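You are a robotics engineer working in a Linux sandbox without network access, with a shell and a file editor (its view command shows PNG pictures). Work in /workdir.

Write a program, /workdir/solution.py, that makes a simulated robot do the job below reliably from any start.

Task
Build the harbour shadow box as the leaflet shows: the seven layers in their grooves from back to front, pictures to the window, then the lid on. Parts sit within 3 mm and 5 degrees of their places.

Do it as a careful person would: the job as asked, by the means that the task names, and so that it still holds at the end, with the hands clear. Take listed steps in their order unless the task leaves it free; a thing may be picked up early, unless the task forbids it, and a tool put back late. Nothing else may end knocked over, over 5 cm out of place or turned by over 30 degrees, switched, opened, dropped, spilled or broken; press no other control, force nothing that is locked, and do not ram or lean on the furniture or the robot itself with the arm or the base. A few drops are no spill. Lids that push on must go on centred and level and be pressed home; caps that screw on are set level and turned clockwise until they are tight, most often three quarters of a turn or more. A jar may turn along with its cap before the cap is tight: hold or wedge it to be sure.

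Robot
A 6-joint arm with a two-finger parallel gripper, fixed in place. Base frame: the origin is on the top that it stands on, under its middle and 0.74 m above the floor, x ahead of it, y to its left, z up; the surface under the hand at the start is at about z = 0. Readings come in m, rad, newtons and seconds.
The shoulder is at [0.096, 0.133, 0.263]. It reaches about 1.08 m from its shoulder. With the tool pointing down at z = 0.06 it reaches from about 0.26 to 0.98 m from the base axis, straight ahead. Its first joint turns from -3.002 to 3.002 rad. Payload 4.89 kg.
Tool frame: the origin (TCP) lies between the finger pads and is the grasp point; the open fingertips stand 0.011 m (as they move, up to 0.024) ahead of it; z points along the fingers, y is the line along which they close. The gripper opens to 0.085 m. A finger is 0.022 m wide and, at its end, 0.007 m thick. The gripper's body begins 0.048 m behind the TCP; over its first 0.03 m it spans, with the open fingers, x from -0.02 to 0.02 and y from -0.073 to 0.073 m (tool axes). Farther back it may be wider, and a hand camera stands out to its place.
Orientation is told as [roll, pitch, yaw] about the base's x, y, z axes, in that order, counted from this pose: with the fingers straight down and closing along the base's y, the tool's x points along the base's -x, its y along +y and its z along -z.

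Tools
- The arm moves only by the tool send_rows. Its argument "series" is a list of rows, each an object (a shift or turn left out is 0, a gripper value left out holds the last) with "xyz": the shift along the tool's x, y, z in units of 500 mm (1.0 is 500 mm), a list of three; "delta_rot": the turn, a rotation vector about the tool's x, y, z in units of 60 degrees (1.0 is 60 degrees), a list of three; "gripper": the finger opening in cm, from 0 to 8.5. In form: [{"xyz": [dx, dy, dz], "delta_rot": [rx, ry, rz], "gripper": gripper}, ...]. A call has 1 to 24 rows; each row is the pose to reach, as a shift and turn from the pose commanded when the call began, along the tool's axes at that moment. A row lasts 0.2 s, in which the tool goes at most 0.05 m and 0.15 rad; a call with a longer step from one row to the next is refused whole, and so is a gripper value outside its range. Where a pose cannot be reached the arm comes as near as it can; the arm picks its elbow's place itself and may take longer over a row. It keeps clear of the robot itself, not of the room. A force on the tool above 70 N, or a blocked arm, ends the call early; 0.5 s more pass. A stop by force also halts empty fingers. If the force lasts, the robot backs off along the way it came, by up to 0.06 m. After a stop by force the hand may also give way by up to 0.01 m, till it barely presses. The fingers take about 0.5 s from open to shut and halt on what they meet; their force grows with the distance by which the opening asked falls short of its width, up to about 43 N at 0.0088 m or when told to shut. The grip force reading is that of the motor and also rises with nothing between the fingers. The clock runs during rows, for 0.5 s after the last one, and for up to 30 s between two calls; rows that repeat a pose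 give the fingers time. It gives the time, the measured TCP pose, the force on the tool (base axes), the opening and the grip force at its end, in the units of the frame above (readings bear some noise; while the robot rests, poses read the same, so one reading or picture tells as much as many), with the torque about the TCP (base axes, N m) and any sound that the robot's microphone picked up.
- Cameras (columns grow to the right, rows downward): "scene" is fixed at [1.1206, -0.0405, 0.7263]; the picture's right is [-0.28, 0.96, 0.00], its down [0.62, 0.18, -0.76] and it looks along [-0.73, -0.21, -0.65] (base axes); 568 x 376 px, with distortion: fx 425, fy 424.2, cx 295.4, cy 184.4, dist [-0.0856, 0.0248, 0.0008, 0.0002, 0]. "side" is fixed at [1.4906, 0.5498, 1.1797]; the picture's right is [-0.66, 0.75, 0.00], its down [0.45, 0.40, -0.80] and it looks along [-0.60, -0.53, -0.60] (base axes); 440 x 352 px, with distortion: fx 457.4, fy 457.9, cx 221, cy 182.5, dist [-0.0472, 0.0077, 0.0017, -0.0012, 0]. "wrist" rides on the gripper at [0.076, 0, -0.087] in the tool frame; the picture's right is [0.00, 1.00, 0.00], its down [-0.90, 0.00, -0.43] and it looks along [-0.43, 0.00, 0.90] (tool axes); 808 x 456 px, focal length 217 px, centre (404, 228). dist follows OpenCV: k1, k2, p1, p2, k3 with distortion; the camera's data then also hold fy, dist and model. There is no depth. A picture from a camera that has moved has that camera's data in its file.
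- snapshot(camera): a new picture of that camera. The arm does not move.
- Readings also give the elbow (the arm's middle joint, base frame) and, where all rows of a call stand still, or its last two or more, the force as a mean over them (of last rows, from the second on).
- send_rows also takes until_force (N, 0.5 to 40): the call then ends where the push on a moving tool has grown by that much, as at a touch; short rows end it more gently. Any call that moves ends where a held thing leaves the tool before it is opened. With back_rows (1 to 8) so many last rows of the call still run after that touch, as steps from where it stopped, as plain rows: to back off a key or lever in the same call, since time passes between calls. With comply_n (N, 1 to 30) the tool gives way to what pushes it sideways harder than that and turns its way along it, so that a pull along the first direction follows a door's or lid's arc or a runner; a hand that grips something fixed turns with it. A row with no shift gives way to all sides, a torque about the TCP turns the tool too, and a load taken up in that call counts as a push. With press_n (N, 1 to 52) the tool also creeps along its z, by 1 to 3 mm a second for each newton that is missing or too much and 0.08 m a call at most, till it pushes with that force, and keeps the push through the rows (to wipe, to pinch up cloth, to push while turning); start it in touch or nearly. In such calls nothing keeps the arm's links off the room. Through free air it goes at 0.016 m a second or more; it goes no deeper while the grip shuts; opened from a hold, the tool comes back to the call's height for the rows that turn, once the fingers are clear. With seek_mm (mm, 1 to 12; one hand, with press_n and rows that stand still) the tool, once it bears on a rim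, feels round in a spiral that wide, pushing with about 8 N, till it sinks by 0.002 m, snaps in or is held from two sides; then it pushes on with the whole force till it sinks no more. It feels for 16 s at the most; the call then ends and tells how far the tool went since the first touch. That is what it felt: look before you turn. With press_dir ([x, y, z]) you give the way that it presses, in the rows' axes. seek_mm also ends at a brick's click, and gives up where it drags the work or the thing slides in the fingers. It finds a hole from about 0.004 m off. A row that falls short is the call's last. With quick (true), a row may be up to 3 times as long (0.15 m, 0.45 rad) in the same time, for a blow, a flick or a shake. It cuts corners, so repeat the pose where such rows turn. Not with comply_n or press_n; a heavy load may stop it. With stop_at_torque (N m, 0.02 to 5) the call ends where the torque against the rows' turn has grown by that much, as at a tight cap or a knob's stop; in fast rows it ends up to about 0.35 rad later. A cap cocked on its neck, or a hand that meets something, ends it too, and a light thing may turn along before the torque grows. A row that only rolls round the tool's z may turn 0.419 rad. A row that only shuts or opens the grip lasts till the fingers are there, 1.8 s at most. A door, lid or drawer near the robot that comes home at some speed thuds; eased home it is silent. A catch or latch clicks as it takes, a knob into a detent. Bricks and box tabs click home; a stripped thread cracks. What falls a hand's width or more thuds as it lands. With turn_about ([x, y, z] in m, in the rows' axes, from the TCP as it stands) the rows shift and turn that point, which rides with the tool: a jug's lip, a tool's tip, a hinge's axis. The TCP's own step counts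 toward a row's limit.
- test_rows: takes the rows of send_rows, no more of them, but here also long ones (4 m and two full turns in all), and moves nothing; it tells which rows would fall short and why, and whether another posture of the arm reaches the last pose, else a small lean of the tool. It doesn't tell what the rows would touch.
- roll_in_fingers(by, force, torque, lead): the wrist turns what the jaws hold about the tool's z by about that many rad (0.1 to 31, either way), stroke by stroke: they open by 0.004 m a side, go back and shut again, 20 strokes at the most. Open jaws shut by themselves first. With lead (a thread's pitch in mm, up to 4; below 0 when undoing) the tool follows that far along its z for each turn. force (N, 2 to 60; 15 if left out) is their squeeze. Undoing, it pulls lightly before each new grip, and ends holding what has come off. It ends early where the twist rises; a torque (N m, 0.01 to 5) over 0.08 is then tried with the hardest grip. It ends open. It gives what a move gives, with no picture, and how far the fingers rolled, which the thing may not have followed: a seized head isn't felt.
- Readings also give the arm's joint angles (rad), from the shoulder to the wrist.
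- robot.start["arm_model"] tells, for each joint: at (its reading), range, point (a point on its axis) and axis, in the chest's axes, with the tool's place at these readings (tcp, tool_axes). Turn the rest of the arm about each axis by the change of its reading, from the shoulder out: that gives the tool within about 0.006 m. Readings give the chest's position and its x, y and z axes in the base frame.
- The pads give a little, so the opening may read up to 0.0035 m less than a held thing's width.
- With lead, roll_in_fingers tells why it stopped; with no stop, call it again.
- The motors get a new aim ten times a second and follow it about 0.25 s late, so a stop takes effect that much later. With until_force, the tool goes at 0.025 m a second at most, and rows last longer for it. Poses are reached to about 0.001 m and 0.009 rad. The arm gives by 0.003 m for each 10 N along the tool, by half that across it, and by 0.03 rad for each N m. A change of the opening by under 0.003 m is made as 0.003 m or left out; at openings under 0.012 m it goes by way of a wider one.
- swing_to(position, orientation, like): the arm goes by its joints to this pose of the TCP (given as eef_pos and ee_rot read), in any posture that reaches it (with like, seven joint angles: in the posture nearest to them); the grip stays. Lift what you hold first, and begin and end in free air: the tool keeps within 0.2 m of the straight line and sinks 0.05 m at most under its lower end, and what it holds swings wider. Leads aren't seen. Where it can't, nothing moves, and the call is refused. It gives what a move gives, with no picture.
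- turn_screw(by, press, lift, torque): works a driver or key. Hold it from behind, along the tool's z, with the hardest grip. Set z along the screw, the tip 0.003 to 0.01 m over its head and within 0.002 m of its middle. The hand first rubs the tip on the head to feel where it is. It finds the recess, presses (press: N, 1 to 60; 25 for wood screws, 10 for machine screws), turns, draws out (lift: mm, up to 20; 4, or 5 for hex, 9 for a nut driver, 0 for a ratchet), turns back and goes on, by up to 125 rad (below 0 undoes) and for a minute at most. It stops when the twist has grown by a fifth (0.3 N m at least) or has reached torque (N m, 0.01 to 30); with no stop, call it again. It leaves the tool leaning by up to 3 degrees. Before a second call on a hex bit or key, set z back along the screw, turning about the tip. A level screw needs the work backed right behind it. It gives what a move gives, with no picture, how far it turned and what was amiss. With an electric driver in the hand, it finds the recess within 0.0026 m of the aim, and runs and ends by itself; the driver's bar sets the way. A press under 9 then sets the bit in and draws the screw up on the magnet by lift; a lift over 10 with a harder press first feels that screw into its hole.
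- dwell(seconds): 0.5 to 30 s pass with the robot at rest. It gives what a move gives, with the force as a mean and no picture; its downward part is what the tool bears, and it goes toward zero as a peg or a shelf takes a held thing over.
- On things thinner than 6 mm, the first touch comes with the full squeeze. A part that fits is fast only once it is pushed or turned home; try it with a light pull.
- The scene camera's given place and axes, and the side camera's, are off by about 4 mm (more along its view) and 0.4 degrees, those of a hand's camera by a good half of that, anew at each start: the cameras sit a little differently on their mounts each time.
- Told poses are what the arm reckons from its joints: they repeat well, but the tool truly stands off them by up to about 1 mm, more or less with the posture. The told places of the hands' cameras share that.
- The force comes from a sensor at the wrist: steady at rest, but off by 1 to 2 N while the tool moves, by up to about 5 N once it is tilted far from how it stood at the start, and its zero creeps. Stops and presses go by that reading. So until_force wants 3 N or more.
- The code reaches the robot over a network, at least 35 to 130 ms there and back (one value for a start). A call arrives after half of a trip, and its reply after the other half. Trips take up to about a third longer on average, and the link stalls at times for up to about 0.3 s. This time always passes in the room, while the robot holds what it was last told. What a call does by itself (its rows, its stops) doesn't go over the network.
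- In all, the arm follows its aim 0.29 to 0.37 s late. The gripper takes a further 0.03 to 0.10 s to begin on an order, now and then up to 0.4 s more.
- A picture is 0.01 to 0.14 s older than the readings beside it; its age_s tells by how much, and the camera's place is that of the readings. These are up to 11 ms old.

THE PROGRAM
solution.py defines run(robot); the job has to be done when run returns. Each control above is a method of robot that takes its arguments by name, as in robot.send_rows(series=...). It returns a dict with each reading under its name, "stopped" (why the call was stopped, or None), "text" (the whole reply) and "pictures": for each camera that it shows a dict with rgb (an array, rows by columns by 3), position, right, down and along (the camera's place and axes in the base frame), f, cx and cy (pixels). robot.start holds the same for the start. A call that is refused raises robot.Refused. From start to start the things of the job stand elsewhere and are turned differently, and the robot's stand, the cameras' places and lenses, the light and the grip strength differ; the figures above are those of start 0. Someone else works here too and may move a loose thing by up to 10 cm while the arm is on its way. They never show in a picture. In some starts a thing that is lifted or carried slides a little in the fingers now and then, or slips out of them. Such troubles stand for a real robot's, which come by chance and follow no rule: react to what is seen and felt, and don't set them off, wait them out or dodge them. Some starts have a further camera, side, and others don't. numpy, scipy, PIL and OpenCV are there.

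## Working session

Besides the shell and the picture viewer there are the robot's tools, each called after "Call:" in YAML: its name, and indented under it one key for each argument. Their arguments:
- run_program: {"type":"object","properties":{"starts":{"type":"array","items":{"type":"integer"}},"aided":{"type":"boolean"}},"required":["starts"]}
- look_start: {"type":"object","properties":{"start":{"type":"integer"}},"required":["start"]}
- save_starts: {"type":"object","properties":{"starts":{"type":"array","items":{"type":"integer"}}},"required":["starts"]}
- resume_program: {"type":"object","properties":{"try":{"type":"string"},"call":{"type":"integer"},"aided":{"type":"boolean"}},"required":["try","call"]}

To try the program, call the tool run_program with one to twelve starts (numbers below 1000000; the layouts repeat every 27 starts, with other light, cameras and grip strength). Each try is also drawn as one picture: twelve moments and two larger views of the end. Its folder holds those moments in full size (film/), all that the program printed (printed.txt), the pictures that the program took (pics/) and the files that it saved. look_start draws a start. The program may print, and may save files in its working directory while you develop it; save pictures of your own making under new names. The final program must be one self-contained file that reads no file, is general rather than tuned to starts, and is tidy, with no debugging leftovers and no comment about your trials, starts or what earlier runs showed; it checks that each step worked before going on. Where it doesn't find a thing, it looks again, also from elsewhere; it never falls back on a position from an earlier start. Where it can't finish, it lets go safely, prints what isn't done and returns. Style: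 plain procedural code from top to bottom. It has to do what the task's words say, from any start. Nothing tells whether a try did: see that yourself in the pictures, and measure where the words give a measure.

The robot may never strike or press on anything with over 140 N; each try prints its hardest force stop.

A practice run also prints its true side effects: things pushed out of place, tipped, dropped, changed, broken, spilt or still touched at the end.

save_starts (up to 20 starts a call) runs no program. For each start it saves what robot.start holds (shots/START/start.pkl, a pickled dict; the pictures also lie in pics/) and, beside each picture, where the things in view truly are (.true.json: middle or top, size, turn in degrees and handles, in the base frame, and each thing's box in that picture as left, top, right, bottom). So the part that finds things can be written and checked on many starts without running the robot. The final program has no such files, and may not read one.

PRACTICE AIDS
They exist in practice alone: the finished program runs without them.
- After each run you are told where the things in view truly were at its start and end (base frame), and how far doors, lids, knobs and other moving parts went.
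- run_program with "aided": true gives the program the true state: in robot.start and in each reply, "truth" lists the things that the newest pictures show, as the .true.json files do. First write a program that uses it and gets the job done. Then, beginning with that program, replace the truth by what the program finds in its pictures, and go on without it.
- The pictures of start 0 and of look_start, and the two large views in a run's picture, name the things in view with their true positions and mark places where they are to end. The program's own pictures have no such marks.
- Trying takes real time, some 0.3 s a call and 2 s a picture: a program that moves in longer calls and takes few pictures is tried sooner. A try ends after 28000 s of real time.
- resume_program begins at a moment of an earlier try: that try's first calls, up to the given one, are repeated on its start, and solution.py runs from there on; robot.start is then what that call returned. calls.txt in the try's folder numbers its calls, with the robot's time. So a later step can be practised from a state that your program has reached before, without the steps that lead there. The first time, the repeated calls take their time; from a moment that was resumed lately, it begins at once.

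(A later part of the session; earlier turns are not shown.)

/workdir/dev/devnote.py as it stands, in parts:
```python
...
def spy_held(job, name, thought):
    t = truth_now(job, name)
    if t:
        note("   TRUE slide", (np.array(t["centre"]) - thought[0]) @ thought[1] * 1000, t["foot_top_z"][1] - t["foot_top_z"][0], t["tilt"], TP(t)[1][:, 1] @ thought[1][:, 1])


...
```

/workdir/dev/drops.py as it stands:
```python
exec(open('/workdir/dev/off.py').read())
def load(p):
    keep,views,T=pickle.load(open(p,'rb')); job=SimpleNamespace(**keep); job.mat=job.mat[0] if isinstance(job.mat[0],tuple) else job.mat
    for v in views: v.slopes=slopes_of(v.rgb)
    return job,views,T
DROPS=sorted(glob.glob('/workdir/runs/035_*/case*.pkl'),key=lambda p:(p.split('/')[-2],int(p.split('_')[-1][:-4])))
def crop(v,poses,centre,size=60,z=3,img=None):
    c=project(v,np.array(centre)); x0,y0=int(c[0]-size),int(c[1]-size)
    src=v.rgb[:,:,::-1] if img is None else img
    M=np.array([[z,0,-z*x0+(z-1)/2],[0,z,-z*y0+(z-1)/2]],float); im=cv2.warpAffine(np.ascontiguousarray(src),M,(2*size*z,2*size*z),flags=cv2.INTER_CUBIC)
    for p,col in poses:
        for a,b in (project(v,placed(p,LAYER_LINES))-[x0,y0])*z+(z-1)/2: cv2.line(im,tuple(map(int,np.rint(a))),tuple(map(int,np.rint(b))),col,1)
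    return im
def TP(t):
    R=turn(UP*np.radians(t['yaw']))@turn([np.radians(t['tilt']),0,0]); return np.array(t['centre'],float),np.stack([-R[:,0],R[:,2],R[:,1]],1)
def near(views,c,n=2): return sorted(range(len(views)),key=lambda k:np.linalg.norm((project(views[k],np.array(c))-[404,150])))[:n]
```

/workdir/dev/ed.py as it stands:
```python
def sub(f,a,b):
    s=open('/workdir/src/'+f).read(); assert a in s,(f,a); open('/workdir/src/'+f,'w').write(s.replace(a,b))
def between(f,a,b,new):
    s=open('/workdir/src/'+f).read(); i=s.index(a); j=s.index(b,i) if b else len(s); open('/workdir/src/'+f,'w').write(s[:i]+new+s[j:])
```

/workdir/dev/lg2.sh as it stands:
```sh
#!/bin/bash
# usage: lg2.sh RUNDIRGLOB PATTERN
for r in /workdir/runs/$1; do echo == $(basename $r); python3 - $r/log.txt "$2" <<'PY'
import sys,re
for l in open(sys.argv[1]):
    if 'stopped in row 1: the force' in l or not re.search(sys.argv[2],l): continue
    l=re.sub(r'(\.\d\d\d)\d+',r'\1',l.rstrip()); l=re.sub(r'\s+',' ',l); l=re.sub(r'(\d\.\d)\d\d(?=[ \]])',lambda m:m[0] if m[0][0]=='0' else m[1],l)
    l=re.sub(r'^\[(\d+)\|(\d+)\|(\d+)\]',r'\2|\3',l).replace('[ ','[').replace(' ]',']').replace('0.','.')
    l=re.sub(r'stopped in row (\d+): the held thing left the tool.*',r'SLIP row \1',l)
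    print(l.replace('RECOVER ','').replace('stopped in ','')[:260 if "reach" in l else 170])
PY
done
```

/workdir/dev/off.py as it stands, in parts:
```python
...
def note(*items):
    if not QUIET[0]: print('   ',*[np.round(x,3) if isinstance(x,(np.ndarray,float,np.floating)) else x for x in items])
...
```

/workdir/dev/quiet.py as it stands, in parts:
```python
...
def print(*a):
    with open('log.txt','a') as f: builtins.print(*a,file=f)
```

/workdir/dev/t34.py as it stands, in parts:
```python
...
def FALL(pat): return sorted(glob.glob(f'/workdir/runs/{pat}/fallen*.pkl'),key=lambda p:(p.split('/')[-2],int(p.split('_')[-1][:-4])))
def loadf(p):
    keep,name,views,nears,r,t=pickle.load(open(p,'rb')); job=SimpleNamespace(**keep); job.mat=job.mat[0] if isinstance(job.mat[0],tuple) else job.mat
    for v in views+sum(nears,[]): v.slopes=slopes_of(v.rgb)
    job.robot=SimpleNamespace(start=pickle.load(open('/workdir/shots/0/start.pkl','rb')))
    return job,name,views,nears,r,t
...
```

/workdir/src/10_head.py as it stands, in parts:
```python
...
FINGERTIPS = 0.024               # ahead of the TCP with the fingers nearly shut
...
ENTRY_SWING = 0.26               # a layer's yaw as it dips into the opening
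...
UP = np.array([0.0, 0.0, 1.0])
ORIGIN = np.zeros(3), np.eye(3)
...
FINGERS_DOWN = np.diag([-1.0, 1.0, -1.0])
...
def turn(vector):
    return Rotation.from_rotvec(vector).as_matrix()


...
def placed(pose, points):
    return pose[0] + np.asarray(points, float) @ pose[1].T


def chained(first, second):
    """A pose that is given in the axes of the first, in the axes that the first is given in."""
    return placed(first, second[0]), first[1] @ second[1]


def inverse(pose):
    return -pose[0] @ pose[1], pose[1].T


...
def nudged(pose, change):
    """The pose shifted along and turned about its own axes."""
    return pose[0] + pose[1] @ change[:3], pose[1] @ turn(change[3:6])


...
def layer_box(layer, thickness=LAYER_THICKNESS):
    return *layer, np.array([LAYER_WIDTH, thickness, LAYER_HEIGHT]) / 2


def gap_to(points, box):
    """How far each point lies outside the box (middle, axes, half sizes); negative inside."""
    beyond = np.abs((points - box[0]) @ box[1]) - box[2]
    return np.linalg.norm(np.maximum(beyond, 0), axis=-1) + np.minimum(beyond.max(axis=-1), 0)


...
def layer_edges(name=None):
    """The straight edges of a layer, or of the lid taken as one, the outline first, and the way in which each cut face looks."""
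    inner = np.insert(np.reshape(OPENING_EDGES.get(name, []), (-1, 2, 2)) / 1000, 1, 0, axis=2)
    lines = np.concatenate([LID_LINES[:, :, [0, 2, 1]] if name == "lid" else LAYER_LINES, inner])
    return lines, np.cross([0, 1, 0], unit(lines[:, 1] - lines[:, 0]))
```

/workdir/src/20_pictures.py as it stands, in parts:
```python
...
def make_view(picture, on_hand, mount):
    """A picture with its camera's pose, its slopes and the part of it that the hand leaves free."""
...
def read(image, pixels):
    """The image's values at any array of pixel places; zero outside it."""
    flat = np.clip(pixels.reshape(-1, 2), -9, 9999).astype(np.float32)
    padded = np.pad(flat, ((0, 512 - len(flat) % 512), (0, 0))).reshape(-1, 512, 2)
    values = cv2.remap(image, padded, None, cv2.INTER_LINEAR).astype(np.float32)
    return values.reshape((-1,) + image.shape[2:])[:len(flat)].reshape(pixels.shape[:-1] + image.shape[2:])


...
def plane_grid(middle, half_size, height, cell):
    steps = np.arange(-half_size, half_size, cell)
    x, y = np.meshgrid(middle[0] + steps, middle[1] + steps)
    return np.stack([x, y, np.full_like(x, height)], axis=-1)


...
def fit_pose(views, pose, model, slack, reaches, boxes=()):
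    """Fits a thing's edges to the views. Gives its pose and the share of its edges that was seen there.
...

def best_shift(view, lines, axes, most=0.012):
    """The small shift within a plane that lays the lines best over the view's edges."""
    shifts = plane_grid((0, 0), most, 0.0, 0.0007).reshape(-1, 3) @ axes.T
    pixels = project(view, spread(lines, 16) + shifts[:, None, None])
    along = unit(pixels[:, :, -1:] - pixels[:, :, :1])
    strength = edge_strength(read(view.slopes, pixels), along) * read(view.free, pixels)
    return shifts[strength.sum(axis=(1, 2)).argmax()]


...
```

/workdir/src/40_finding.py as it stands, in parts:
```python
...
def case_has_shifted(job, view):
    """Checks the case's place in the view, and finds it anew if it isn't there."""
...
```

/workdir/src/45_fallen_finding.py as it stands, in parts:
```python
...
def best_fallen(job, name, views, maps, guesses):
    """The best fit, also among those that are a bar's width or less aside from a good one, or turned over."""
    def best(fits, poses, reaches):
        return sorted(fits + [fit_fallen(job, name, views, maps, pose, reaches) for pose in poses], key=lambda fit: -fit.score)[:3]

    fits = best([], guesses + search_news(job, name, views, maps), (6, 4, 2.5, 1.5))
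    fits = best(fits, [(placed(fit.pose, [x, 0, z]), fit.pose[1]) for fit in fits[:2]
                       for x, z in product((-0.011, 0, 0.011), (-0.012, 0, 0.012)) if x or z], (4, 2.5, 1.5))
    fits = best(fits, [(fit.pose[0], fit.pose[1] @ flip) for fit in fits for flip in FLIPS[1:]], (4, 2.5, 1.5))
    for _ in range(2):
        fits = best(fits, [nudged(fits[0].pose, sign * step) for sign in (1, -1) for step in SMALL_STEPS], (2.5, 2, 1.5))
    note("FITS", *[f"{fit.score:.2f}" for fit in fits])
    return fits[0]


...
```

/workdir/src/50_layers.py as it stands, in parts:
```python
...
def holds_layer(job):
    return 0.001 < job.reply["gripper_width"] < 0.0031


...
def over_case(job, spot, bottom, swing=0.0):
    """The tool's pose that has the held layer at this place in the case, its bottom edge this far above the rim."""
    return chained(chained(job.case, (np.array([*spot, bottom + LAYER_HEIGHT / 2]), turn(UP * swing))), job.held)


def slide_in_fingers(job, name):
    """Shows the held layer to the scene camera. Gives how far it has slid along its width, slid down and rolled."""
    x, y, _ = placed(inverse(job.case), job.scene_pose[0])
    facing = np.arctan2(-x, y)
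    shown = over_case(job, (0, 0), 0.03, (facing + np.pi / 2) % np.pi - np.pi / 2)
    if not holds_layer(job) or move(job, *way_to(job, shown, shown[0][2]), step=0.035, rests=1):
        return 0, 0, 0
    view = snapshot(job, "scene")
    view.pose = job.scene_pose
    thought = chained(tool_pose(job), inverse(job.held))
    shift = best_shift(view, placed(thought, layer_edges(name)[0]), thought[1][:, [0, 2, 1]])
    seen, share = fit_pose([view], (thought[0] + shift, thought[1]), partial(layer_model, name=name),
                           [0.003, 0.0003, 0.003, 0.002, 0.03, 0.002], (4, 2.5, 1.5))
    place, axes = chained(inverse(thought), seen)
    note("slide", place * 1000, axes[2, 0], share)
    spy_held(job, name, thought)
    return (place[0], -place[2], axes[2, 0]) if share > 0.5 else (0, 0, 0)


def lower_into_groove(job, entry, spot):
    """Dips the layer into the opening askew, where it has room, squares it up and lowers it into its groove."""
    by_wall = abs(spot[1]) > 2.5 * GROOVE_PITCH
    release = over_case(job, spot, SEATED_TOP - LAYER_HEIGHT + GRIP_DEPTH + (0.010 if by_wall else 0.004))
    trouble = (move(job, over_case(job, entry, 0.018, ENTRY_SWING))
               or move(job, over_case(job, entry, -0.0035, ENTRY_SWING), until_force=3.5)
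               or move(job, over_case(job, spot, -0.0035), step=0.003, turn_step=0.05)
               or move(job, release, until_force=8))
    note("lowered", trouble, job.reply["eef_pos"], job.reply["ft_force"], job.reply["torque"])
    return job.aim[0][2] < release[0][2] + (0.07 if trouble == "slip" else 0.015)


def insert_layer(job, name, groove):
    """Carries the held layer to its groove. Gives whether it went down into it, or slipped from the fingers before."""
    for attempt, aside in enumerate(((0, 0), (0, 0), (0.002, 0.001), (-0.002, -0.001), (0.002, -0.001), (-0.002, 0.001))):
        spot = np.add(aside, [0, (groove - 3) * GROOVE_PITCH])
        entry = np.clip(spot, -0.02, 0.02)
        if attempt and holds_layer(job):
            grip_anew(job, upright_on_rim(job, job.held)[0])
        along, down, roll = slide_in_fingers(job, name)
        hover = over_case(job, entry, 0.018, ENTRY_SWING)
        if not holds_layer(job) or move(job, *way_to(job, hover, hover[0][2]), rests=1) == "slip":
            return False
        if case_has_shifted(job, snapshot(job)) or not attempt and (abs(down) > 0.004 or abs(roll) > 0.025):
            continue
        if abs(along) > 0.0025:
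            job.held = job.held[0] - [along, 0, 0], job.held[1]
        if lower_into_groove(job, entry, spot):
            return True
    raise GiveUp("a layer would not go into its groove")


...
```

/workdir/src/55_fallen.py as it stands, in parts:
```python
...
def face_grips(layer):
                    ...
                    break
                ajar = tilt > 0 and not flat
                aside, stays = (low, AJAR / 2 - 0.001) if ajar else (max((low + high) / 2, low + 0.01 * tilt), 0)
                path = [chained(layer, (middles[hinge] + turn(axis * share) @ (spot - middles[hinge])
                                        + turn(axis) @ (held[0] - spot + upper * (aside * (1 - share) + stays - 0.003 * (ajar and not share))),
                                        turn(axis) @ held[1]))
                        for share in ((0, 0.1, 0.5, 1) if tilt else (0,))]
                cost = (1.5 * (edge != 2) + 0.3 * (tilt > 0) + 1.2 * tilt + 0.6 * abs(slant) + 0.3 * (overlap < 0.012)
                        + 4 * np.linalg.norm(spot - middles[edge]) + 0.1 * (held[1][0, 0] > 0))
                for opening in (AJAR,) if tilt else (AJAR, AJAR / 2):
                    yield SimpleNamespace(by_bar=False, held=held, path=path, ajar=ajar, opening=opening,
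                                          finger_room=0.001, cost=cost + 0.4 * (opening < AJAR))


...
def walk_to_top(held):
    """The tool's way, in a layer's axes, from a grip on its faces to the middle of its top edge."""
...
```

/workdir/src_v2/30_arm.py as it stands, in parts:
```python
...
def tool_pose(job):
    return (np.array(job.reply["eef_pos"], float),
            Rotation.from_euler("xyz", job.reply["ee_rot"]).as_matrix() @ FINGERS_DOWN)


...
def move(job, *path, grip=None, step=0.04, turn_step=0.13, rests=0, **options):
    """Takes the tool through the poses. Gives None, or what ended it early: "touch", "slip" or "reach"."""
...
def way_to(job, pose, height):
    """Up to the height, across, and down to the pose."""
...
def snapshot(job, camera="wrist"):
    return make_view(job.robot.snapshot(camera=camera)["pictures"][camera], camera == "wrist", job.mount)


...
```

```bash
cd /workdir; dev/lg2.sh '042_start55' 'RECOVER|TRUE|STOP|slide|lowered|case '; dev/lg2.sh '042_start63' 'RECOVER|TRUE|STOP|slide|lowered|case ' | head -60; dev/lg2.sh '042_start69' 'RECOVER|TRUE|STOP|slide|lowered|case |TEST' | head -30
```

```text
== 042_start55
10|5 case first [.477 -.254 .147] -.001 .978
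46|21 STOP [.255 -.427 .236] [-.005 -.002 .001] [.1 -.1 -.6] .0 .1 row 1: SELF DROP the held thing left the tool
79|38 TRUE found sun [.255 -.421 .026] 18.0 180 [.025 .027] off [-.291 -.031 .541] n,u [.999 .999]
93|38 grip 2 2 4 3.3 [3.5 1.172] [.066 . .020] [-1. . .] [-.643 .011 -.765] 1.5 -1.861
96|38 at grasp None .0 [.8 . .]
98|38 shut .002 [1. .6 -.3] [-.05 .11 .03] [.392 .443 -.054] [.001 -.000 -.001]
99|38 clear [. -8. 35.] None [. . 5.] [.6 .2 .]
104|38 stood [-.134 .179 .640] [2.9 2.5 4.9] [.09 -.09 -.09]
110|39 slide [13.3 -.006 7.3] .071 .354
111|40 TRUE slide [-6.139 -.289 1.32] .136 90 1.0
114|41 case check [.155 -.124 -.] 1.0
118|41 STOP [.481 -.293 .186] [-.003 -.002 -3.1] [3.6 .4 1.1] .002 13.1 row 3: the force on the tool changed by as much a
118|41 lowered touch [.481 -.293 .186] [3.6 .4 1.1] [-.09 -.05 .01]
122|42 case check [-1.0 -1.2 .] .279
130|46 case anew [.494 -.257 .152] [-.019 -.028 .973] .482
== 042_start63
10|5 case first [.482 -.255 .145] -.0 .959
46|21 STOP [.300 -.393 .296] [-.005 .002 -.239] [-.5 -.5 .1] .0 .0 row 5: SELF DROP the held thing left the tool
79|38 TRUE found sun [.262 -.421 .026] 18.0 180 [.025 .027] off [-.520 .137 1.5] n,u [.999 .999]
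91|38 grip 0 0 4 3.3 [3.7 1.446] [.066 . .020] [-1. . .] [-.642 .014 -.766] 1.5 -1.862
94|38 at grasp None .0 [1.1 -.9 2.2]
96|38 shut .002 [.6 -.2 1.9] [. -.09 -.01] [.568 -.411 -.500] [-.000 .000 .002]
97|38 clear [. -8. 35.] None [. . 5.] [.2 -1. 1.2]
102|38 stood [-.14 -.385 -.695] [-2. -1.8 5.1] [.43 -.39 .12]
108|39 slide [12.1 -.001 8.9] .028 .302
109|40 TRUE slide [-65.2 -.034 1.4] .14 90 1.0
112|41 case check [.064 -.003 .] .992
116|41 STOP [.481 -.294 .194] [-.003 .003 -3.1] [3.6 -.4 2.3] .002 1.9 row 3: the force on the tool changed by as much a
116|41 lowered touch [.481 -.294 .194] [3.6 -.4 2.3] [.02 . .]
119|41 stood [. . -4.] [.7 -.2 .6] [.02 .12 .01]
151|56 TRUE found sun [.477 -.219 .099] 9.0 68 [.028 .17] off [-.482 -.666 -.933] n,u [.134 .374]
159|56 grip 0 0 1 1.5 [1.635 26.8] [-.062 . .] [1. . .] [-.002 -.375 -.926] -3.1 .62
162|56 at grasp None .0 [-.8 -.2 .6]
163|56 shut .002 [-.5 -.3 1.] [.08 -.08 .03] [.110 .223 -.018] [.000 -.003 .001]
164|56 clear [. . 35.] None [. . 5.] [-.5 -.9 .]
169|56 stood [-.422 -.718 8.2] [.9 1. 2.3] [-.13 .24 -.08]
174|57 slide [-2.5 -.006 18.7] -.051 .26
175|58 TRUE slide [26.84 22.3 -17.3] .178 72 .739
204|73 TRUE found sun [.485 -.247 .156] 138.0 108 [.074 .238] off [.711 .300 .507] n,u [.987 .902]
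206|73 grip 0 0 1 .0 [46.5 26.8] [. . .043] [. . -1.] [-.547 .025 -.836] -.647 .95
208|73 at grasp None .0 [.4 -1.2 2.2]
209|73 shut .002 [.6 -1. 2.9] [.06 -.13 .] [.291 .128 .188] [.007 -.002 -.003]
210|73 clear [. . 35.] None [. . 5.] [. -1.2 .9]
214|73 stood [.458 .492 7.3] [.3 -.4 .2] [.04 .06 .]
219|74 slide [3.1 .007 5.2] -.053 .76
220|75 TRUE slide [2.7 .151 3.8] .123 90 1.0
222|76 case check [.13 1.2 .000] .851
224|76 stood [.058 -.307 .241] [-.5 -.3 1.] [.04 -.04 .]
229|77 slide [3.2 .007 5.2] -.047 .75
230|78 TRUE slide [3.1 .260 4.6] .123 90 1.0
232|79 case check [.087 .864 .000] .851
234|79 lowered touch [.476 -.276 .264] [-.3 -.4 1.] [.08 .01 .]
236|79 stood [-.162 .118 .041] [-.2 .2 1.8] [. -.01 .]
241|80 slide [-.492 .003 5.4] -.05 .781
242|81 TRUE slide [-.496 -.050 4.3] .123 90 1.0
244|82 case check [.209 1.2 .] .844
246|82 lowered touch [.482 -.275 .264] [.1 -.6 1.3] [.08 .09 -.01]
248|82 stood [-.041 -.307 .041] [.4 -.6 2.] [.09 .09 .01]
253|83 slide [-2.0 .009 5.9] -.058 .812
254|84 TRUE slide [-1.0 -.157 4.7] .122 90 1.0
256|85 case check [.290 1.0 .] .805
258|85 lowered touch [.477 -.274 .263] [.4 -1. .7] [.16 .1 .01]
260|85 stood [.458 -.707 -.558] [.3 -.3 1.2] [.1 .05 -.01]
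292|100 TRUE found sun [.483 -.248 .157] -133.0 67 [.073 .241] off [.487 -.089 .782] n,u [.964 .859]
294|100 grip 0 0 1 .0 [4.708 26.8] [. . .043] [. . -1.] [-.681 -.031 -.731] .67 .95
296|100 at grasp None .0 [.1 -1.9 2.7]
297|100 shut .002 [.2 -2.4 2.6] [.18 -.27 -.18] [-.313 .027 .283] [.001 -.000 -.001]
298|100 clear [. -24. 35.] None [. . 5.] [.2 -1.7 2.]
301|100 stood [.358 .292 7.0] [-.2 -.5 -.1] [.09 .01 .]
306|101 slide [4.9 .002 4.1] -.035 .719
307|102 TRUE slide [3.8 .035 3.8] .122 90 1.0
309|103 case check [.119 1.2 .000] .843
311|103 stood [.258 .392 .841] [. .1 1.1] [. . .]
316|104 slide [5.0 .006 4.5] -.057 .771
317|105 TRUE slide [4.6 -.551 3.6] .124 90 1.0
== 042_start69
10|5 case first [.478 -.255 .146] -.0 .971
46|21 STOP [.254 -.427 .265] [. .002 .002] [.8 -.3 -1.] .0 .1 row 2: SELF DROP the held thing left the tool
79|38 TRUE found sun [.254 -.393 .07] 18.0 125 [.023 .117] off [11.4 6.9 -17.3] n,u [.996 -.011]
80|38 TEST 10 would fall short: row 6, 7, 8, 9, 10 (row 6: the arm would meet the robot's body; short by .011 m and .175 rad; no clear posture
81|38 TEST 10 would fall short: row 6, 7, 8, 9, 10 (row 6: the arm would meet the robot's body; short by .005 m and .087 rad; no clear posture
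82|38 TEST 10 would fall short: row 6, 7, 8, 9, 10 (row 6: the arm would meet the robot's body; short by .011 m and .227 rad; no clear posture
83|38 TEST 10 would fall short: row 6, 7, 8, 9, 10 (row 6: the arm would meet the robot's body; short by .009 m and .14 rad; no clear posture
84|38 TEST 10 would fall short: row 6, 7, 8, 9, 10 (row 6: the arm would meet the robot's body; short by .005 m and .087 rad; no clear posture
85|38 TEST 10 would fall short: row 7, 8, 9, 10 (row 7: the arm would meet the robot's body; short by .033 m and .454 rad; no clear posture re
86|38 TEST 10 would fall short: row 6, 7, 8, 9, 10 (row 6: the arm would meet the robot's body; short by .009 m and .192 rad; no clear posture
87|38 TEST 10 would fall short: row 6, 7, 8, 9, 10 (row 6: the arm would meet the robot's body; short by .01 m and .157 rad; no clear posture
88|38 TEST 10 would fall short: row 7, 8, 9, 10 (row 7: the arm would meet the robot's body; short by .032 m and .611 rad; no clear posture re
89|38 TEST 10 would fall short: row 6, 7, 8, 9, 10 (row 6: the arm would meet the robot's body; short by .007 m and .122 rad; no clear posture
90|38 TEST 10 would fall short: row 6, 7, 8, 9, 10 (row 6: the arm would meet the robot's body; short by .01 m and .209 rad; no clear posture
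91|38 TEST 10 would fall short: row 6, 7, 8, 9, 10 (row 6: the arm would meet the robot's body; short by .005 m and .07 rad; no clear posture
92|38 TEST 10 would fall short: row 6, 7, 8, 9, 10 (row 6: the arm would meet the robot's body; short by .007 m and .122 rad; no clear posture
93|38 TEST 10 would fall short: row 7, 8, 9, 10 (row 7: the arm would meet the robot's body; short by .029 m and .401 rad; no clear posture re
94|38 TEST 10 would fall short: row 6, 7, 8, 9, 10 (row 6: the arm would meet the robot's body; short by .004 m and .07 rad; no clear posture
95|38 TEST 10 would fall short: row 6, 7, 8, 9, 10 (row 6: the arm would meet the robot's body; short by .009 m and .14 rad; no clear posture
96|38 TEST 10 would fall short: row 7, 8, 9, 10 (row 7: the arm would meet the robot's body; short by .029 m and .576 rad; no clear posture re
97|38 TEST 10 would fall short: row 6, 7, 8, 9, 10 (row 6: the arm would meet the robot's body; short by .004 m and .052 rad; no clear posture
98|38 TEST 10 would fall short: row 6, 7, 8, 9, 10 (row 6: the arm would meet the robot's body; short by .009 m and .192 rad; no clear posture
99|38 TEST 10 would fall short: row 6, 7, 8, 9, 10 (row 6: the arm would meet the robot's body; short by .003 m and .035 rad; no clear posture
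100|38 TEST 10 would fall short: row 7, 8, 9, 10 (row 7: the arm would meet the robot's body; short by .033 m and .436 rad; no clear posture re
101|38 TEST 10 would fall short: row 7, 8, 9, 10 (row 7: the arm would meet the robot's body; short by .033 m and .611 rad; no clear posture re
102|38 TEST 10 would fall short: row 6, 7, 8, 9, 10 (row 6: the arm would meet the robot's body; short by .004 m and .052 rad; no clear posture
103|38 TEST 10 would fall short: row 7, 8, 9, 10 (row 7: the arm would meet the robot's body; short by .021 m and .227 rad; no clear posture re
104|38 TEST 10 would fall short: row 6, 7, 8, 9, 10 (row 6: the arm would meet the robot's body; short by .004 m and .052 rad; no clear posture
105|38 TEST 10 would fall short: row 7, 8, 9, 10 (row 7: the arm would meet the robot's body; short by .021 m and .314 rad; no clear posture re
```

View /workdir/runs/042_start55/film.png

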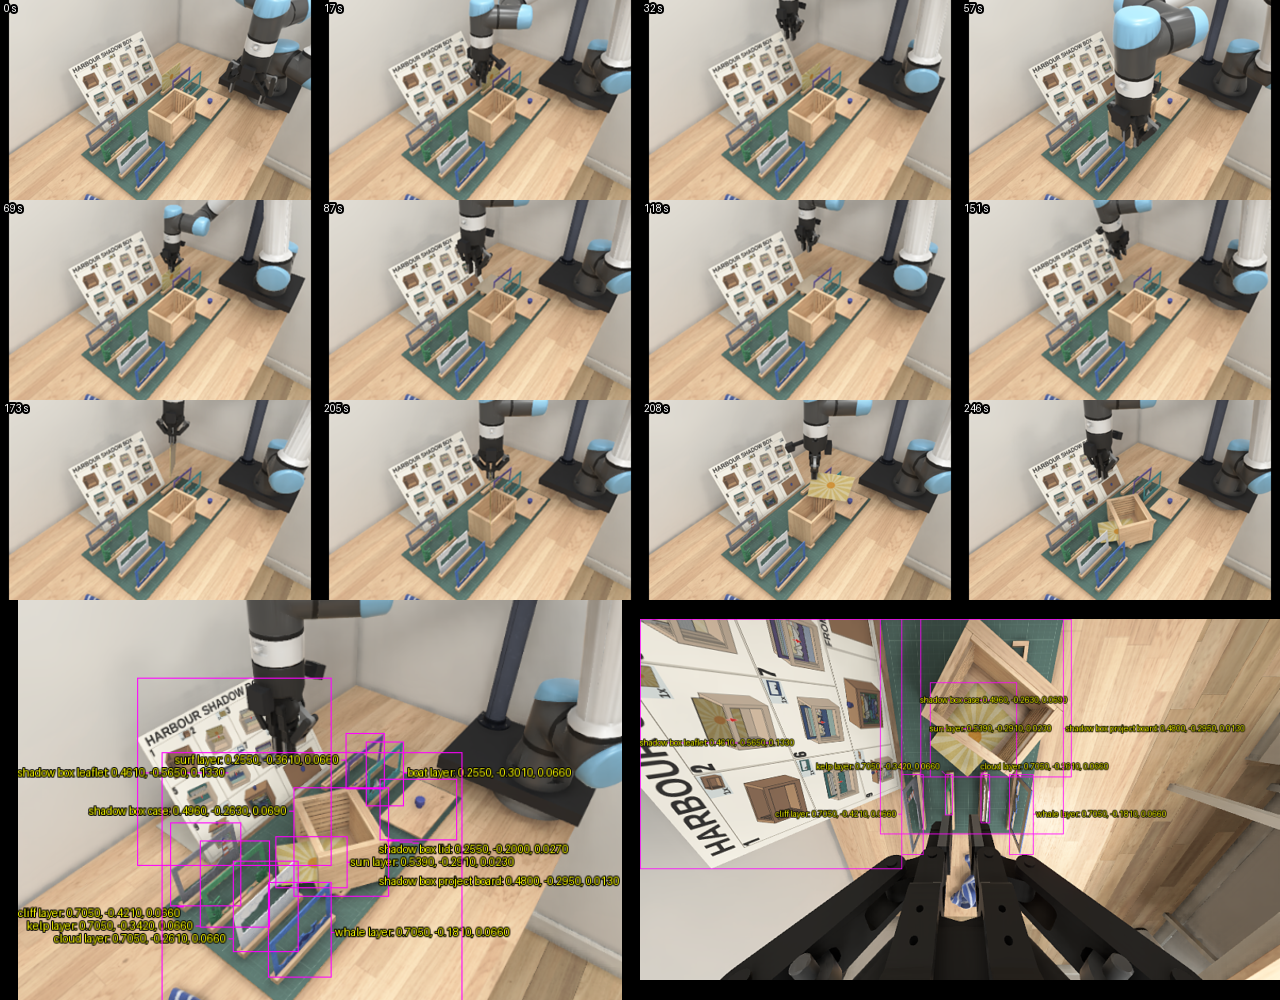

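```bash
cd /workdir; python3 - <<'E'
import glob,re,numpy as np
sh=[]
for f in sorted(glob.glob('runs/0[34]*/log.txt')):
    last=None
    for l in open(f):
        if '] close ' in l: last=l.split()[2]
        m=re.match(r'\[(\d+)\|(\d+)\|(\d+)\] slide \[(.*)\] (\S+) (\S+)',l)
        if m: sh.append((float(m[6]),f[5:-8],m[2],last,np.round(np.array(m[4].split(),float),1),m[5]))
print(len(sh)); sh.sort(key=lambda a:a[0])
for s in sh[:45]: print(s)
print(np.percentile([s[0] for s in sh],[5,10,25,50]))
E
for s in 57 59 60 65 66 67 68; do dev/lg2.sh 042_start$s 'RECOVER grip|stood|TRUE slide|SELF'; done
```

```text
144
(0.26, '042_start63', '174', 'sun', array([-2.5, -0. , 18.8]), '-0.051')
(0.302, '042_start63', '108', 'sun', array([12.1, -0. ,  8.9]), '0.028')
(0.354, '042_start55', '110', 'sun', array([13.4, -0. ,  7.3]), '0.071')
(0.604, '036_start43', '178', 'cliff', array([-0.9,  0. ,  2.3]), '-0.011')
(0.613, '038_start43', '353', 'kelp', array([-1.8, -0. ,  1.9]), '0.019')
(0.625, '038_start43', '153', 'cliff', array([-1.2, -0. ,  1.1]), '0.013')
(0.631, '036_start43', '287', 'kelp', array([-1.7, -0. ,  3.9]), '-0.012')
(0.631, '037_start47', '67', 'cloud', array([-0.7, -0. , -1.7]), '0.001')
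(0.631, '038_start46', '89', 'cloud', array([ 0.7, -0. , -4.2]), '-0.001')
(0.631, '038_start46', '99', 'cloud', array([ 1.4, -0. , -1.8]), '-0.0')
(0.637, '036_start46', '67', 'cloud', array([ 0.1, -0. , -7.2]), '0.008')
(0.637, '036_start46', '77', 'cloud', array([ 0.1, -0. , -3.7]), '-0.01')
(0.637, '038_start43', '343', 'kelp', array([-1.7, -0. ,  1.1]), '0.025')
(0.646, '036_start44', '133', 'cliff', array([0.1, 0. , 1.7]), '-0.001')
(0.667, '036_start43', '217', 'boat', array([-1.3,  0. ,  3.4]), '-0.011')
(0.673, '036_start44', '67', 'cloud', array([-1.7,  0. , -0.3]), '0.003')
(0.679, '038_start49', '344', 'kelp', array([-0.9, -0. ,  0. ]), '0.002')
(0.681, '040_start53', '137', 'cliff', array([ 1.3, -0. ,  0.6]), '0.003')
(0.685, '040_start53', '310', 'surf', array([-1.,  0.,  1.]), '-0.004')
(0.69, '038_start43', '173', 'boat', array([-1.6,  0. ,  1.1]), '0.028')
(0.69, '038_start43', '313', 'surf', array([-1.6,  0. ,  2.1]), '0.029')
(0.69, '038_start43', '323', 'surf', array([-2.1,  0. ,  1.6]), '0.017')
(0.69, '038_start49', '284', 'boat', array([-2.2,  0. ,  1.4]), '0.004')
(0.694, '038_start49', '178', 'cliff', array([0.2, 0. , 1.7]), '0.002')
(0.696, '036_start43', '267', 'surf', array([-1.5,  0. ,  3.9]), '-0.014')
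(0.702, '036_start43', '237', 'whale', array([-1.,  0.,  5.]), '-0.015')
(0.702, '038_start43', '183', 'boat', array([-0.3,  0. ,  1.7]), '0.013')
(0.702, '038_start51', '119', 'cloud', array([-0., -0., -1.]), '0.0')
(0.708, '040_start53', '330', 'kelp', array([ 1.1, -0. ,  0.1]), '-0.004')
(0.714, '040_start53', '117', 'cloud', array([ 1. ,  0. , -0.1]), '-0.003')
(0.715, '038_start51', '139', 'cliff', array([ 1.1, -0. ,  0.8]), '0.002')
(0.719, '042_start63', '306', 'sun', array([5. , 0. , 4.1]), '-0.035')
(0.719, '042_start63', '340', 'sun', array([-0. ,  0. ,  5.3]), '-0.042')
(0.726, '036_start43', '247', 'whale', array([0.1, 0. , 4.3]), '-0.005')
(0.729, '037_start47', '135', 'cliff', array([ 1.2, -0. , -0.5]), '-0.007')
(0.732, '037_start47', '115', 'cloud', array([-0.9, -0. , -0.5]), '0.003')
(0.732, '038_start43', '291', 'whale', array([-2.1,  0. ,  2.4]), '0.011')
(0.732, '040_start52', '114', 'cloud', array([ 1.2,  0. , -2.3]), '-0.009')
(0.732, '040_start52', '174', 'cloud', array([1.8, 0. , 1. ]), '-0.004')
(0.736, '036_start46', '97', 'cliff', array([ 1.,  0., -2.]), '-0.021')
(0.738, '036_start44', '391', 'surf', array([-1.4,  0. , -1.2]), '-0.006')
(0.743, '036_start46', '107', 'cliff', array([ 1.1,  0. , -2.1]), '-0.009')
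(0.743, '038_start46', '380', 'cliff', array([ 0.1,  0. , -0.2]), '0.004')
(0.744, '036_start43', '156', 'cloud', array([-2. ,  0. ,  3.3]), '0.006')
(0.744, '036_start44', '411', 'kelp', array([-2.1, -0. , -0.8]), '-0.001')
[0.631  0.6688 0.732  0.795 ]
== 042_start57
46|21 STOP [.254 -.427 .295] [-.004 -.001 .003] [-.1 .2 -.8] .0 .1 row 3: SELF DROP the held thing left the tool
81|38 grip 0 0 1 .0 [4.626 26.8] [. . .043] [. . -1.] [.006 .029 -.999] .003 .95
88|38 stood [-.157 .351 -2.6] [.2 .2 .5] [.03 -.01 .01]
94|40 TRUE slide [.386 .359 .700] .114 90 1.0
== 042_start59
46|21 STOP [.255 -.339 .295] [. . -.223] [.2 -.1 .] .0 .2 row 5: SELF DROP the held thing left the tool
81|38 grip 10 38 4 2.51 [5.8 1.938] [.063 . -.037] [-.866 . -.5] [-.866 -.211 -.452] -.252 .949
119|51 TRUE slide [-.873 -.628 -.204] .115 90 1.0
== 042_start60
46|21 STOP [.254 -.338 .295] [.002 .001 -.222] [-.6 .1 -.6] .0 .2 row 5: SELF DROP the held thing left the tool
91|38 grip 4 6 4 3.4 [2.9 9.5] [.066 . .020] [-1. . .] [-.645 .008 -.764] 1.5 -1.552
101|38 stood [.018 -.080 .445] [1.8 -2.8 2.] [-.11 -.02 -.42]
138|53 grip 0 0 4 1.0 [11.9 9.7] [-.051 . .043] [.258 . -.965] [-.881 .445 -.156] 1.1 .949
148|53 stood [-.261 .009 .423] [-.2 .9 .2] [-.06 -.06 -.04]
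154|55 TRUE slide [.145 .620 .801] .114 90 1.0
== 042_start65
46|21 STOP [.254 -.376 .206] [-.004 .005 .] [.3 . -.7] .0 .2 row 0: SELF DROP the held thing left the tool
82|38 grip 18 81 4 2.7 [8.4 7.5] [.063 . -.037] [-.866 . -.5] [-.866 -.226 -.444] -.268 .951
120|51 TRUE slide [.212 -.899 .402] .114 90 1.0
== 042_start66
46|21 STOP [.205 -.378 .295] [. . -.003] [-.4 -.2 -.7] .0 .0 row 3: SELF DROP the held thing left the tool
101|38 grip 22 86 4 3.3 [25.0 17.4] [-.066 . .017] [.965 . -.258] [.469 .354 -.808] -1.0 -1.881
111|38 stood [-.273 .234 1.7] [.8 3.1 2.9] [-.09 .05 .06]
117|40 TRUE slide [1.0 -.703 1.0] .114 90 1.0
== 042_start67
46|21 STOP [.305 -.289 .294] [-.002 -.007 -.229] [.2 -.3 -.4] .0 .0 row 5: SELF DROP the held thing left the tool
81|38 grip 0 0 4 2.72 [7.9 14.0] [.062 . .020] [-1. . .] [-.758 .237 -.606] -1.3 .951
92|38 stood [.673 -.808 .490] [4.2 -1.1 6.7] [.21 -.36 -.51]
98|40 TRUE slide [-6.2 -.577 2.9] .117 89 1.0
== 042_start68
46|21 STOP [.256 -.427 .237] [.002 .004 -.002] [.5 -.4 .6] .0 .1 row 1: SELF DROP the held thing left the tool
91|38 grip 0 0 4 3.2 [4.6 11.4] [.066 . .020] [-1. . .] [-.639 .011 -.768] 1.5 -1.862
102|38 stood [.045 -.525 -.012] [3.7 2.1 -1.2] [-.42 .4 -.24]
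139|53 grip 0 0 4 .674 [7.7 15.7] [-.041 . .043] [. . -1.] [-.873 .454 -.175] 1.0 .949
148|53 stood [.681 -.231 .724] [.4 -.4 1.2] [. .09 .01]
154|55 TRUE slide [-.305 .014 -.301] .115 90 1.0
```

```bash
cd /workdir; dev/lg2.sh '042_start69' 'FALLEN|FITS|standing|close'; cat dev/t36.py; python3 dev/t34.py 042_start69
```

```text
== 042_start69
36|18 standing [.704 -.180 .066] .006 .868 [.318 .532 .996] [.524 .543 .563]
36|18 standing [.704 -.260 .065] .011 .84 [.808 .938 1.1] [.465 .493 .476]
36|18 standing [.254 -.364 .065] .002 .838 [.400 .392 .796] [.599 .615 .93]
36|18 standing [.704 -.421 .064] -.007 .815 [.485 .559 .706] None
36|18 standing [.705 -.342 .065] -.006 .797 [.303 .612 .536] [.505 .676 .65]
36|18 standing [.253 -.306 .066] -.002 .756 [.278 .657 .803] [.465 .476 .473]
36|18 standing [.254 -.425 .065] -.018 .713 [.733 .779 .633] None
36|18 standing [.773 -.263 .065] 1.5 .579 [.442 .593 .656] None
36|18 LID FITS .254 .97; .254 .97; .255 .91;
41|21 close sun [.254 -.426 .066] [.028 .000 .001] .91 [.684 .721 .573] [.465 .468 .42] .111
51|23 close sun [.258 -.424 .065] [-.007 .000 -.060] .201 [.405 .454 .463] [.644 .665 .67] .409
69|32 standing [.704 -.180 .066] .001 .86 [.350 .582 1.0] [.529 .537 .55]
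69|32 standing [.704 -.421 .064] -.003 .828 [.507 .587 .75] None
69|32 standing [.704 -.260 .066] .007 .818 [.853 .988 1.2] [.465 .498 .51]
69|32 standing [.704 -.342 .064] -.002 .81 [.320 .637 .556] [.51 .688 .67]
69|32 standing [.254 -.301 .065] -.001 .758 [.281 .665 .816] [.383 .398 .41]
69|32 standing [.254 -.361 .065] .002 .722 [.390 .381 .776] [.442 .456 .68]
69|32 FITS 2.22 2.20 2.20
69|32 FALLEN far [.236 -.405 .065] [-.013 .755 -.655] [.999 .013 -.004] .722 [.451 .146 -.000 .]
77|36 FITS 2.00 1.97 1.97
77|36 FALLEN near [.236 -.405 .065] [.004 .765 -.643] [-.999 -.004 -.011] .626 [.401 .149 -.000 .]
exec(open('/workdir/dev/t34.py').read().split("if __name__")[0])
for i in map(int,sys.argv[1:]):
    job,views,T=load(DROPS[i]); gone=[n for n in PAINTS if n not in job.todo or n in T]
    for n in T: job.layers.pop(n,None)
    n=list(T)[-1]; tr=T[n]; job.last_known=job.homes[n]
    maps=[changes_in(job,n,v,f) for v,f in zip(views,job.first_views)]
    views=[with_edges_at(v,m[...,1]>0.4*m[...,0]-0.1) for v,m in zip(views,maps)]
    t=time.time(); f=best_fallen(job,n,views,maps,[job.last_known]); r=f.pose
    print(i,n,tr['tilt'],np.round((np.array(tr['centre'])-r[0])@r[1]*1000),(TP(tr)[1]*r[1]).sum(0)[1:],'w %.2f'%r[1][0,0],'%.2f'%f.share,np.array(f.more),'%.0fs'%(time.time()-t))
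042_start69/fallen_69 sun 125 was [ 11.   7. -17.] [ 1.   -0.01] now [ 0. -1. -3.] [1. 1.] 28s
    RECOVER grip 21 93 4 2.73 [8.32 7.27] [ 0.06  0.   -0.04] [-0.87  0.   -0.5 ] [-0.87 -0.22 -0.45] -0.268 0.95
    opening 0.024 [0. 0. 6.] 1.8251159191131592
```

```bash
cd /workdir; python3 - <<'E'
exec(open('dev/ed.py').read())
sub('20_pictures.py','def best_shift(view, lines, axes, most=0.012):','def best_shift(view, lines, axes, most=0.012, cell=0.0007):')
sub('20_pictures.py','plane_grid((0, 0), most, 0.0, 0.0007)','plane_grid((0, 0), most, 0.0, cell)')
between('50_layers.py','def slide_in_fingers','def lower_into_groove','''def slide_in_fingers(job, name):
    """Shows the held layer to the scene camera. Gives its pose in the axes of the pose that it should have."""
    x, y, _ = placed(inverse(job.case), job.scene_pose[0])
    facing = np.arctan2(-x, y)
    shown = over_case(job, (0, 0), 0.03, (facing + np.pi / 2) % np.pi - np.pi / 2)
    if not holds_layer(job) or move(job, *way_to(job, shown, shown[0][2]), step=0.035, rests=1):
        return ORIGIN
    view = snapshot(job, "scene")
    view.pose = job.scene_pose
    place, axes = chained(tool_pose(job), inverse(job.held))
    spy_held(job, name, (place, axes))
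    for rolls, most, cell in (([0], 0.012, 0.0007), (np.arange(-0.6, 0.61, 0.04), 0.075, 0.0015)):
        fits = []
        for rolled in (axes @ turn([0, roll, 0]) for roll in rolls):
            shift = best_shift(view, placed((place, rolled), layer_edges(name)[0]), axes[:, [0, 2, 1]], most, cell)
            fits.append(fit_pose([view], (place + shift, rolled), partial(layer_model, name=name),
                                 [0.003, 0.0003, 0.003, 0.002, 0.03, 0.002], (4, 2.5, 1.5)))
        seen, share = max(fits, key=lambda fit: fit[1])
        note("slide", (seen[0] - place) @ axes * 1000, seen[1][:, 0] @ axes[:, 2], share)
        if share > 0.52:
            return chained(inverse((place, axes)), seen)
    return ORIGIN


''')
between('50_layers.py','        along, down, roll = slide_in_fingers','        if lower_into_groove','''        slide = slide_in_fingers(job, name)
        (along, _, up), roll, leeway = slide[0], slide[1][2, 0], 2 if attempt else 1
        if abs(along) > 0.03 or abs(up) > 0.004 * leeway or abs(roll) > 0.025 * leeway:
            job.held = chained(inverse(slide), job.held)
            continue
        if abs(along) > 0.0025:
            job.held = job.held[0] - [along, 0, 0], job.held[1]
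        hover = over_case(job, entry, 0.018, ENTRY_SWING)
        if not holds_layer(job) or move(job, *way_to(job, hover, hover[0][2]), rests=1) == "slip":
            return False
        if case_has_shifted(job, snapshot(job)):
            continue
''')
sub('45_fallen_finding.py','''    fits = best(fits, [(fit.pose[0], fit.pose[1] @ flip)''','''    fits = best(fits, [nudged(fits[0].pose, np.array([x, 0, z, 0, np.pi / 2, 0]))
                       for x, z in product((-0.019, 0, 0.019), repeat=2)], (6, 4, 2.5, 1.5))
    fits = best(fits, [(fit.pose[0], fit.pose[1] @ flip)''')
sub('45_fallen_finding.py','or less aside from a good one, or turned over.','or less aside from a good one, or turned round or over.')
sub('55_fallen.py',"+ 0.1 * (held[1][0, 0] > 0))","+ 0.1 * (held[1][0, 0] > 0) + 1.5 * (held[1][2, 0] < -0.9))")
E
cat > dev/t48.py <<'E'
exec(open('/workdir/dev/t34.py').read().split("if __name__")[0])
import json
for run,pic in (('042_start55',39),('042_start63',39),('042_start63',57)):
    print(sorted(glob.glob(f'/workdir/runs/{run}/pics/*scene*'))[:12])
E
ls runs/042_start55/pics | head -5; ls runs/042_start55/pics | grep scene; grep -n 'snapshot' runs/042_start55/calls.txt | sed -n 36,42p; cat dev/off.py | head -60
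```

```text
000_scene.json
000_scene.png
000_side.json
000_side.png
000_wrist.json
000_scene.json
000_scene.png
002_scene.json
002_scene.png
043_scene.json
043_scene.png
091_scene.json
091_scene.png
092_scene.json
092_scene.png
129_scene.json
129_scene.png
130_scene.json
130_scene.png
77:77 124.1 s snapshot
78:78 139.4 s snapshot
79:79 139.6 s snapshot
110:110 208.2 s snapshot
111:111 208.3 s snapshot
114:114 218.2 s snapshot
122:122 236.0 s snapshot
import sys,glob,pickle,time,numpy as np,cv2
sys.path.insert(0,'/workdir/dev')
from vis import tile
src=''.join(open(f).read() for f in sorted(glob.glob('/workdir/src/*.py')))
exec(compile(src,'src','exec'),globals())
np.set_printoptions(precision=2,suppress=True,linewidth=160)
def P(run,n): return pickle.load(open(f'{run}/{n}.pkl','rb'))
def V(run,n,mount=np.zeros(6)): return make_view(P(run,n),True,mount)
def TR(run,ns):
    T={}
    for n in ns:
        for t in P(run,n)['truth']: T[t['name'].replace(' layer','').replace('shadow box ','')]=t
    return T
RUNS=['/workdir/runs/005_start2']+sorted(glob.glob('/workdir/runs/008_*'))
QUIET=[False]
def note(*items):
    if not QUIET[0]: print('   ',*[np.round(x,3) if isinstance(x,(np.ndarray,float,np.floating)) else x for x in items])
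import json
from PIL import Image
def PIC(path):
    d=json.load(open(path[:-4]+'.json')); d['rgb']=np.array(Image.open(path).convert('RGB')); return d
def PICS(run,cam='wrist'): return sorted(glob.glob(f'{run}/pics/*_{cam}.png'))[1:]
import re
def MOUNT(run):
    for l in open(run+'/log.txt'):
        if 'calibrated' in l: r=np.array([float(x) for x in re.findall(r'\[([^\]]*)\]',l)[1].split()])/1000
    return r
def SNAP(run,k,m=None):
    ps=[p for p in sorted(glob.glob(run+'/pics/*.png')) if not p.split('/')[-1].startswith('000')]
    p=ps[k-1]; return make_view(PIC(p),'wrist' in p,MOUNT(run) if m is None else m)
def TOOL(v):
    cam=np.array([[0,-.9,-.43],[1,0,0],[0,-.43,.9]]); cam/=np.linalg.norm(cam,axis=0)
    R=v.told[1]@cam.T; return v.told[0]-R@CAMERA_IN_TOOL,R
```

```bash
cd /workdir; ls runs/042_start63/pics | grep 'scene.png' | head; cat > dev/t48.py <<'E'
exec(open('/workdir/dev/t34.py').read().split("if __name__")[0])
QUIET[0]=False
for run,pic in (('042_start55','091'),('042_start63',sys.argv[1])):
    job,name,views,nears,r,t=loadf(FALL(run)[0])
    job.reply={'gripper_width':0.002}
    job.held=walk_to_top((np.zeros(3),turn(UP*np.pi)@FINGERS_DOWN))[-1]
    def move(job,*p,**k): job.aim=p[-1]
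    tool_pose=lambda job: job.aim
    spy_held=lambda *a: 0
    snapshot=lambda job,c: make_view(PIC(f'/workdir/runs/{run}/pics/{pic}_scene.png'),False,None)
    t0=time.time(); print(slide_in_fingers(job,'sun'),time.time()-t0)
E

```

```text
000_scene.png
002_scene.png
043_scene.png
091_scene.png
092_scene.png
127_scene.png
128_scene.png
174_scene.png
175_scene.png
201_scene.png
```

```bash
cd /workdir; python3 dev/t48.py 091;  python3 dev/t34.py 042_start69
```

```text
    slide [-18.8   -0.    12.97] 0.022 0.292
    slide [ 17.69  -0.03 -66.25] 0.527 0.573
(array([ 0.02, -0.  , -0.07]), array([[ 0.85, -0.  , -0.53],
       [ 0.  ,  1.  ,  0.  ],
       [ 0.53, -0.  ,  0.85]])) 2.7416436672210693
    slide [ -0.72  -0.   -24.21] 0.204 0.417
    slide [-69.69  -0.   -82.06] 0.002 0.51
(array([0., 0., 0.]), array([[1., 0., 0.],
       [0., 1., 0.],
       [0., 0., 1.]])) 2.5219428539276123
042_start69/fallen_69 sun 125 was [ 11.   7. -17.] [ 1.   -0.01] now [ 0. -1.  0.] [1. 1.] 31s
    RECOVER grip 15 71 4 2.686 [4.9  8.01] [ 0.06  0.   -0.04] [-0.87  0.   -0.5 ] [-0.87 -0.21 -0.45] -0.256 0.95
    opening 0.024 [0. 0. 6.] 1.8072798252105713
```

```bash
cd /workdir; python3 - <<'E'
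import cv2,numpy as np
ims=[cv2.resize(cv2.imread(f'runs/{r}/pics/091_scene.png')[:260,130:460],None,fx=2.2,fy=2.2) for r in ('042_start55','042_start63')]
cv2.imwrite('v/a.png',np.hstack(ims))
E
```

```text
(no output)
```

View /workdir/v/a.png

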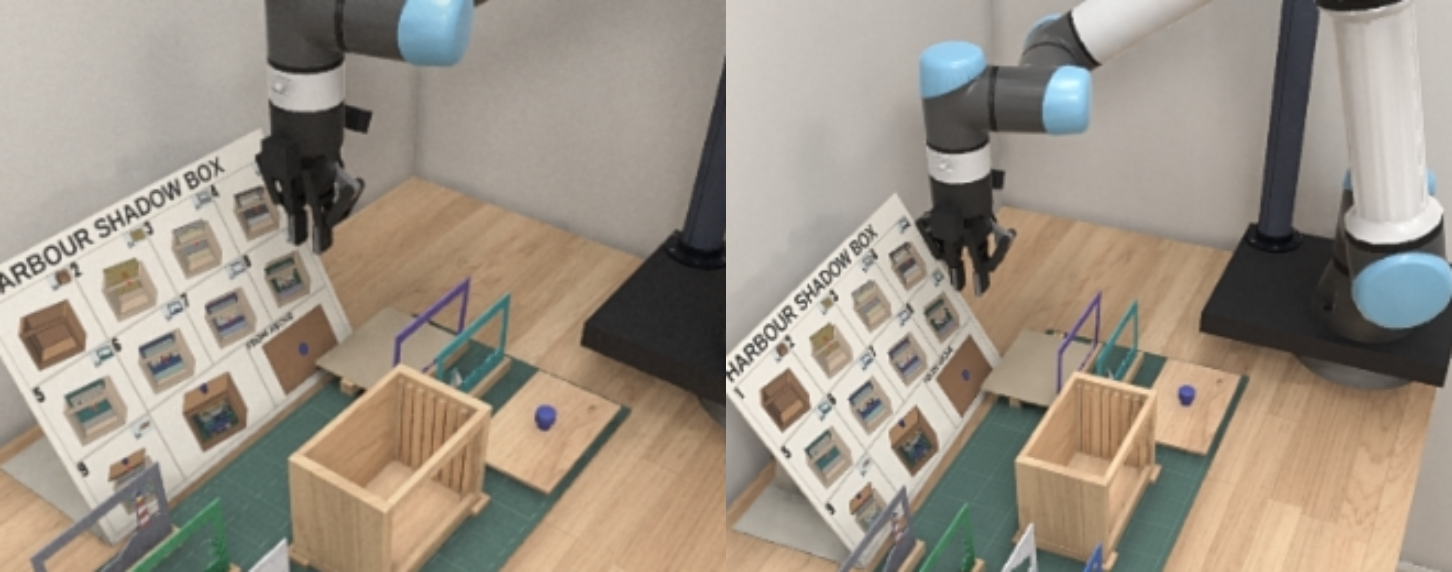

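```bash
cd /workdir; python3 - <<'E'
exec(open('dev/ed.py').read())
sub('50_layers.py','''        seen, share = max(fits, key=lambda fit: fit[1])
''','''        seen, share = max(fits, key=lambda fit: fit[1] * (gap_to(tips, layer_box(fit[0], 0.01)) < 0))
''')
sub('50_layers.py','''    place, axes = chained(tool_pose(job), inverse(job.held))
''','''    tips, (place, axes) = placed(tool_pose(job), UP * FINGERTIPS), chained(tool_pose(job), inverse(job.held))
''')
E
sed -i "s/'091'/sys.argv[2]/" dev/t48.py; python3 dev/t48.py 127 129;  python3 dev/t48.py 091 091
```

```text
    slide [13.62 -0.01  7.24] 0.068 0.354
    slide [-61.94   0.01   0.48] 0.157 0.885
(array([-0.06,  0.  ,  0.  ]), array([[ 0.99, -0.  , -0.16],
       [ 0.  ,  1.  , -0.  ],
       [ 0.16,  0.  ,  0.99]])) 3.056994676589966
    slide [12.06 -0.    8.62] 0.026 0.312
    slide [-66.05   0.02   1.93] 0.171 0.854
(array([-0.07,  0.  ,  0.  ]), array([[ 0.99,  0.  , -0.17],
       [-0.  ,  1.  , -0.  ],
       [ 0.17,  0.  ,  0.99]])) 2.9157140254974365
    slide [-18.8   -0.    12.97] 0.022 0.292
    slide [-15.37   0.    31.11] 0.169 0.365
(array([0., 0., 0.]), array([[1., 0., 0.],
       [0., 1., 0.],
       [0., 0., 1.]])) 3.0789194107055664
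    slide [ -0.72  -0.   -24.21] 0.204 0.417
    slide [-47.52  -0.01  30.78] 0.038 0.458
(array([0., 0., 0.]), array([[1., 0., 0.],
       [0., 1., 0.],
       [0., 0., 1.]])) 2.714730978012085
```

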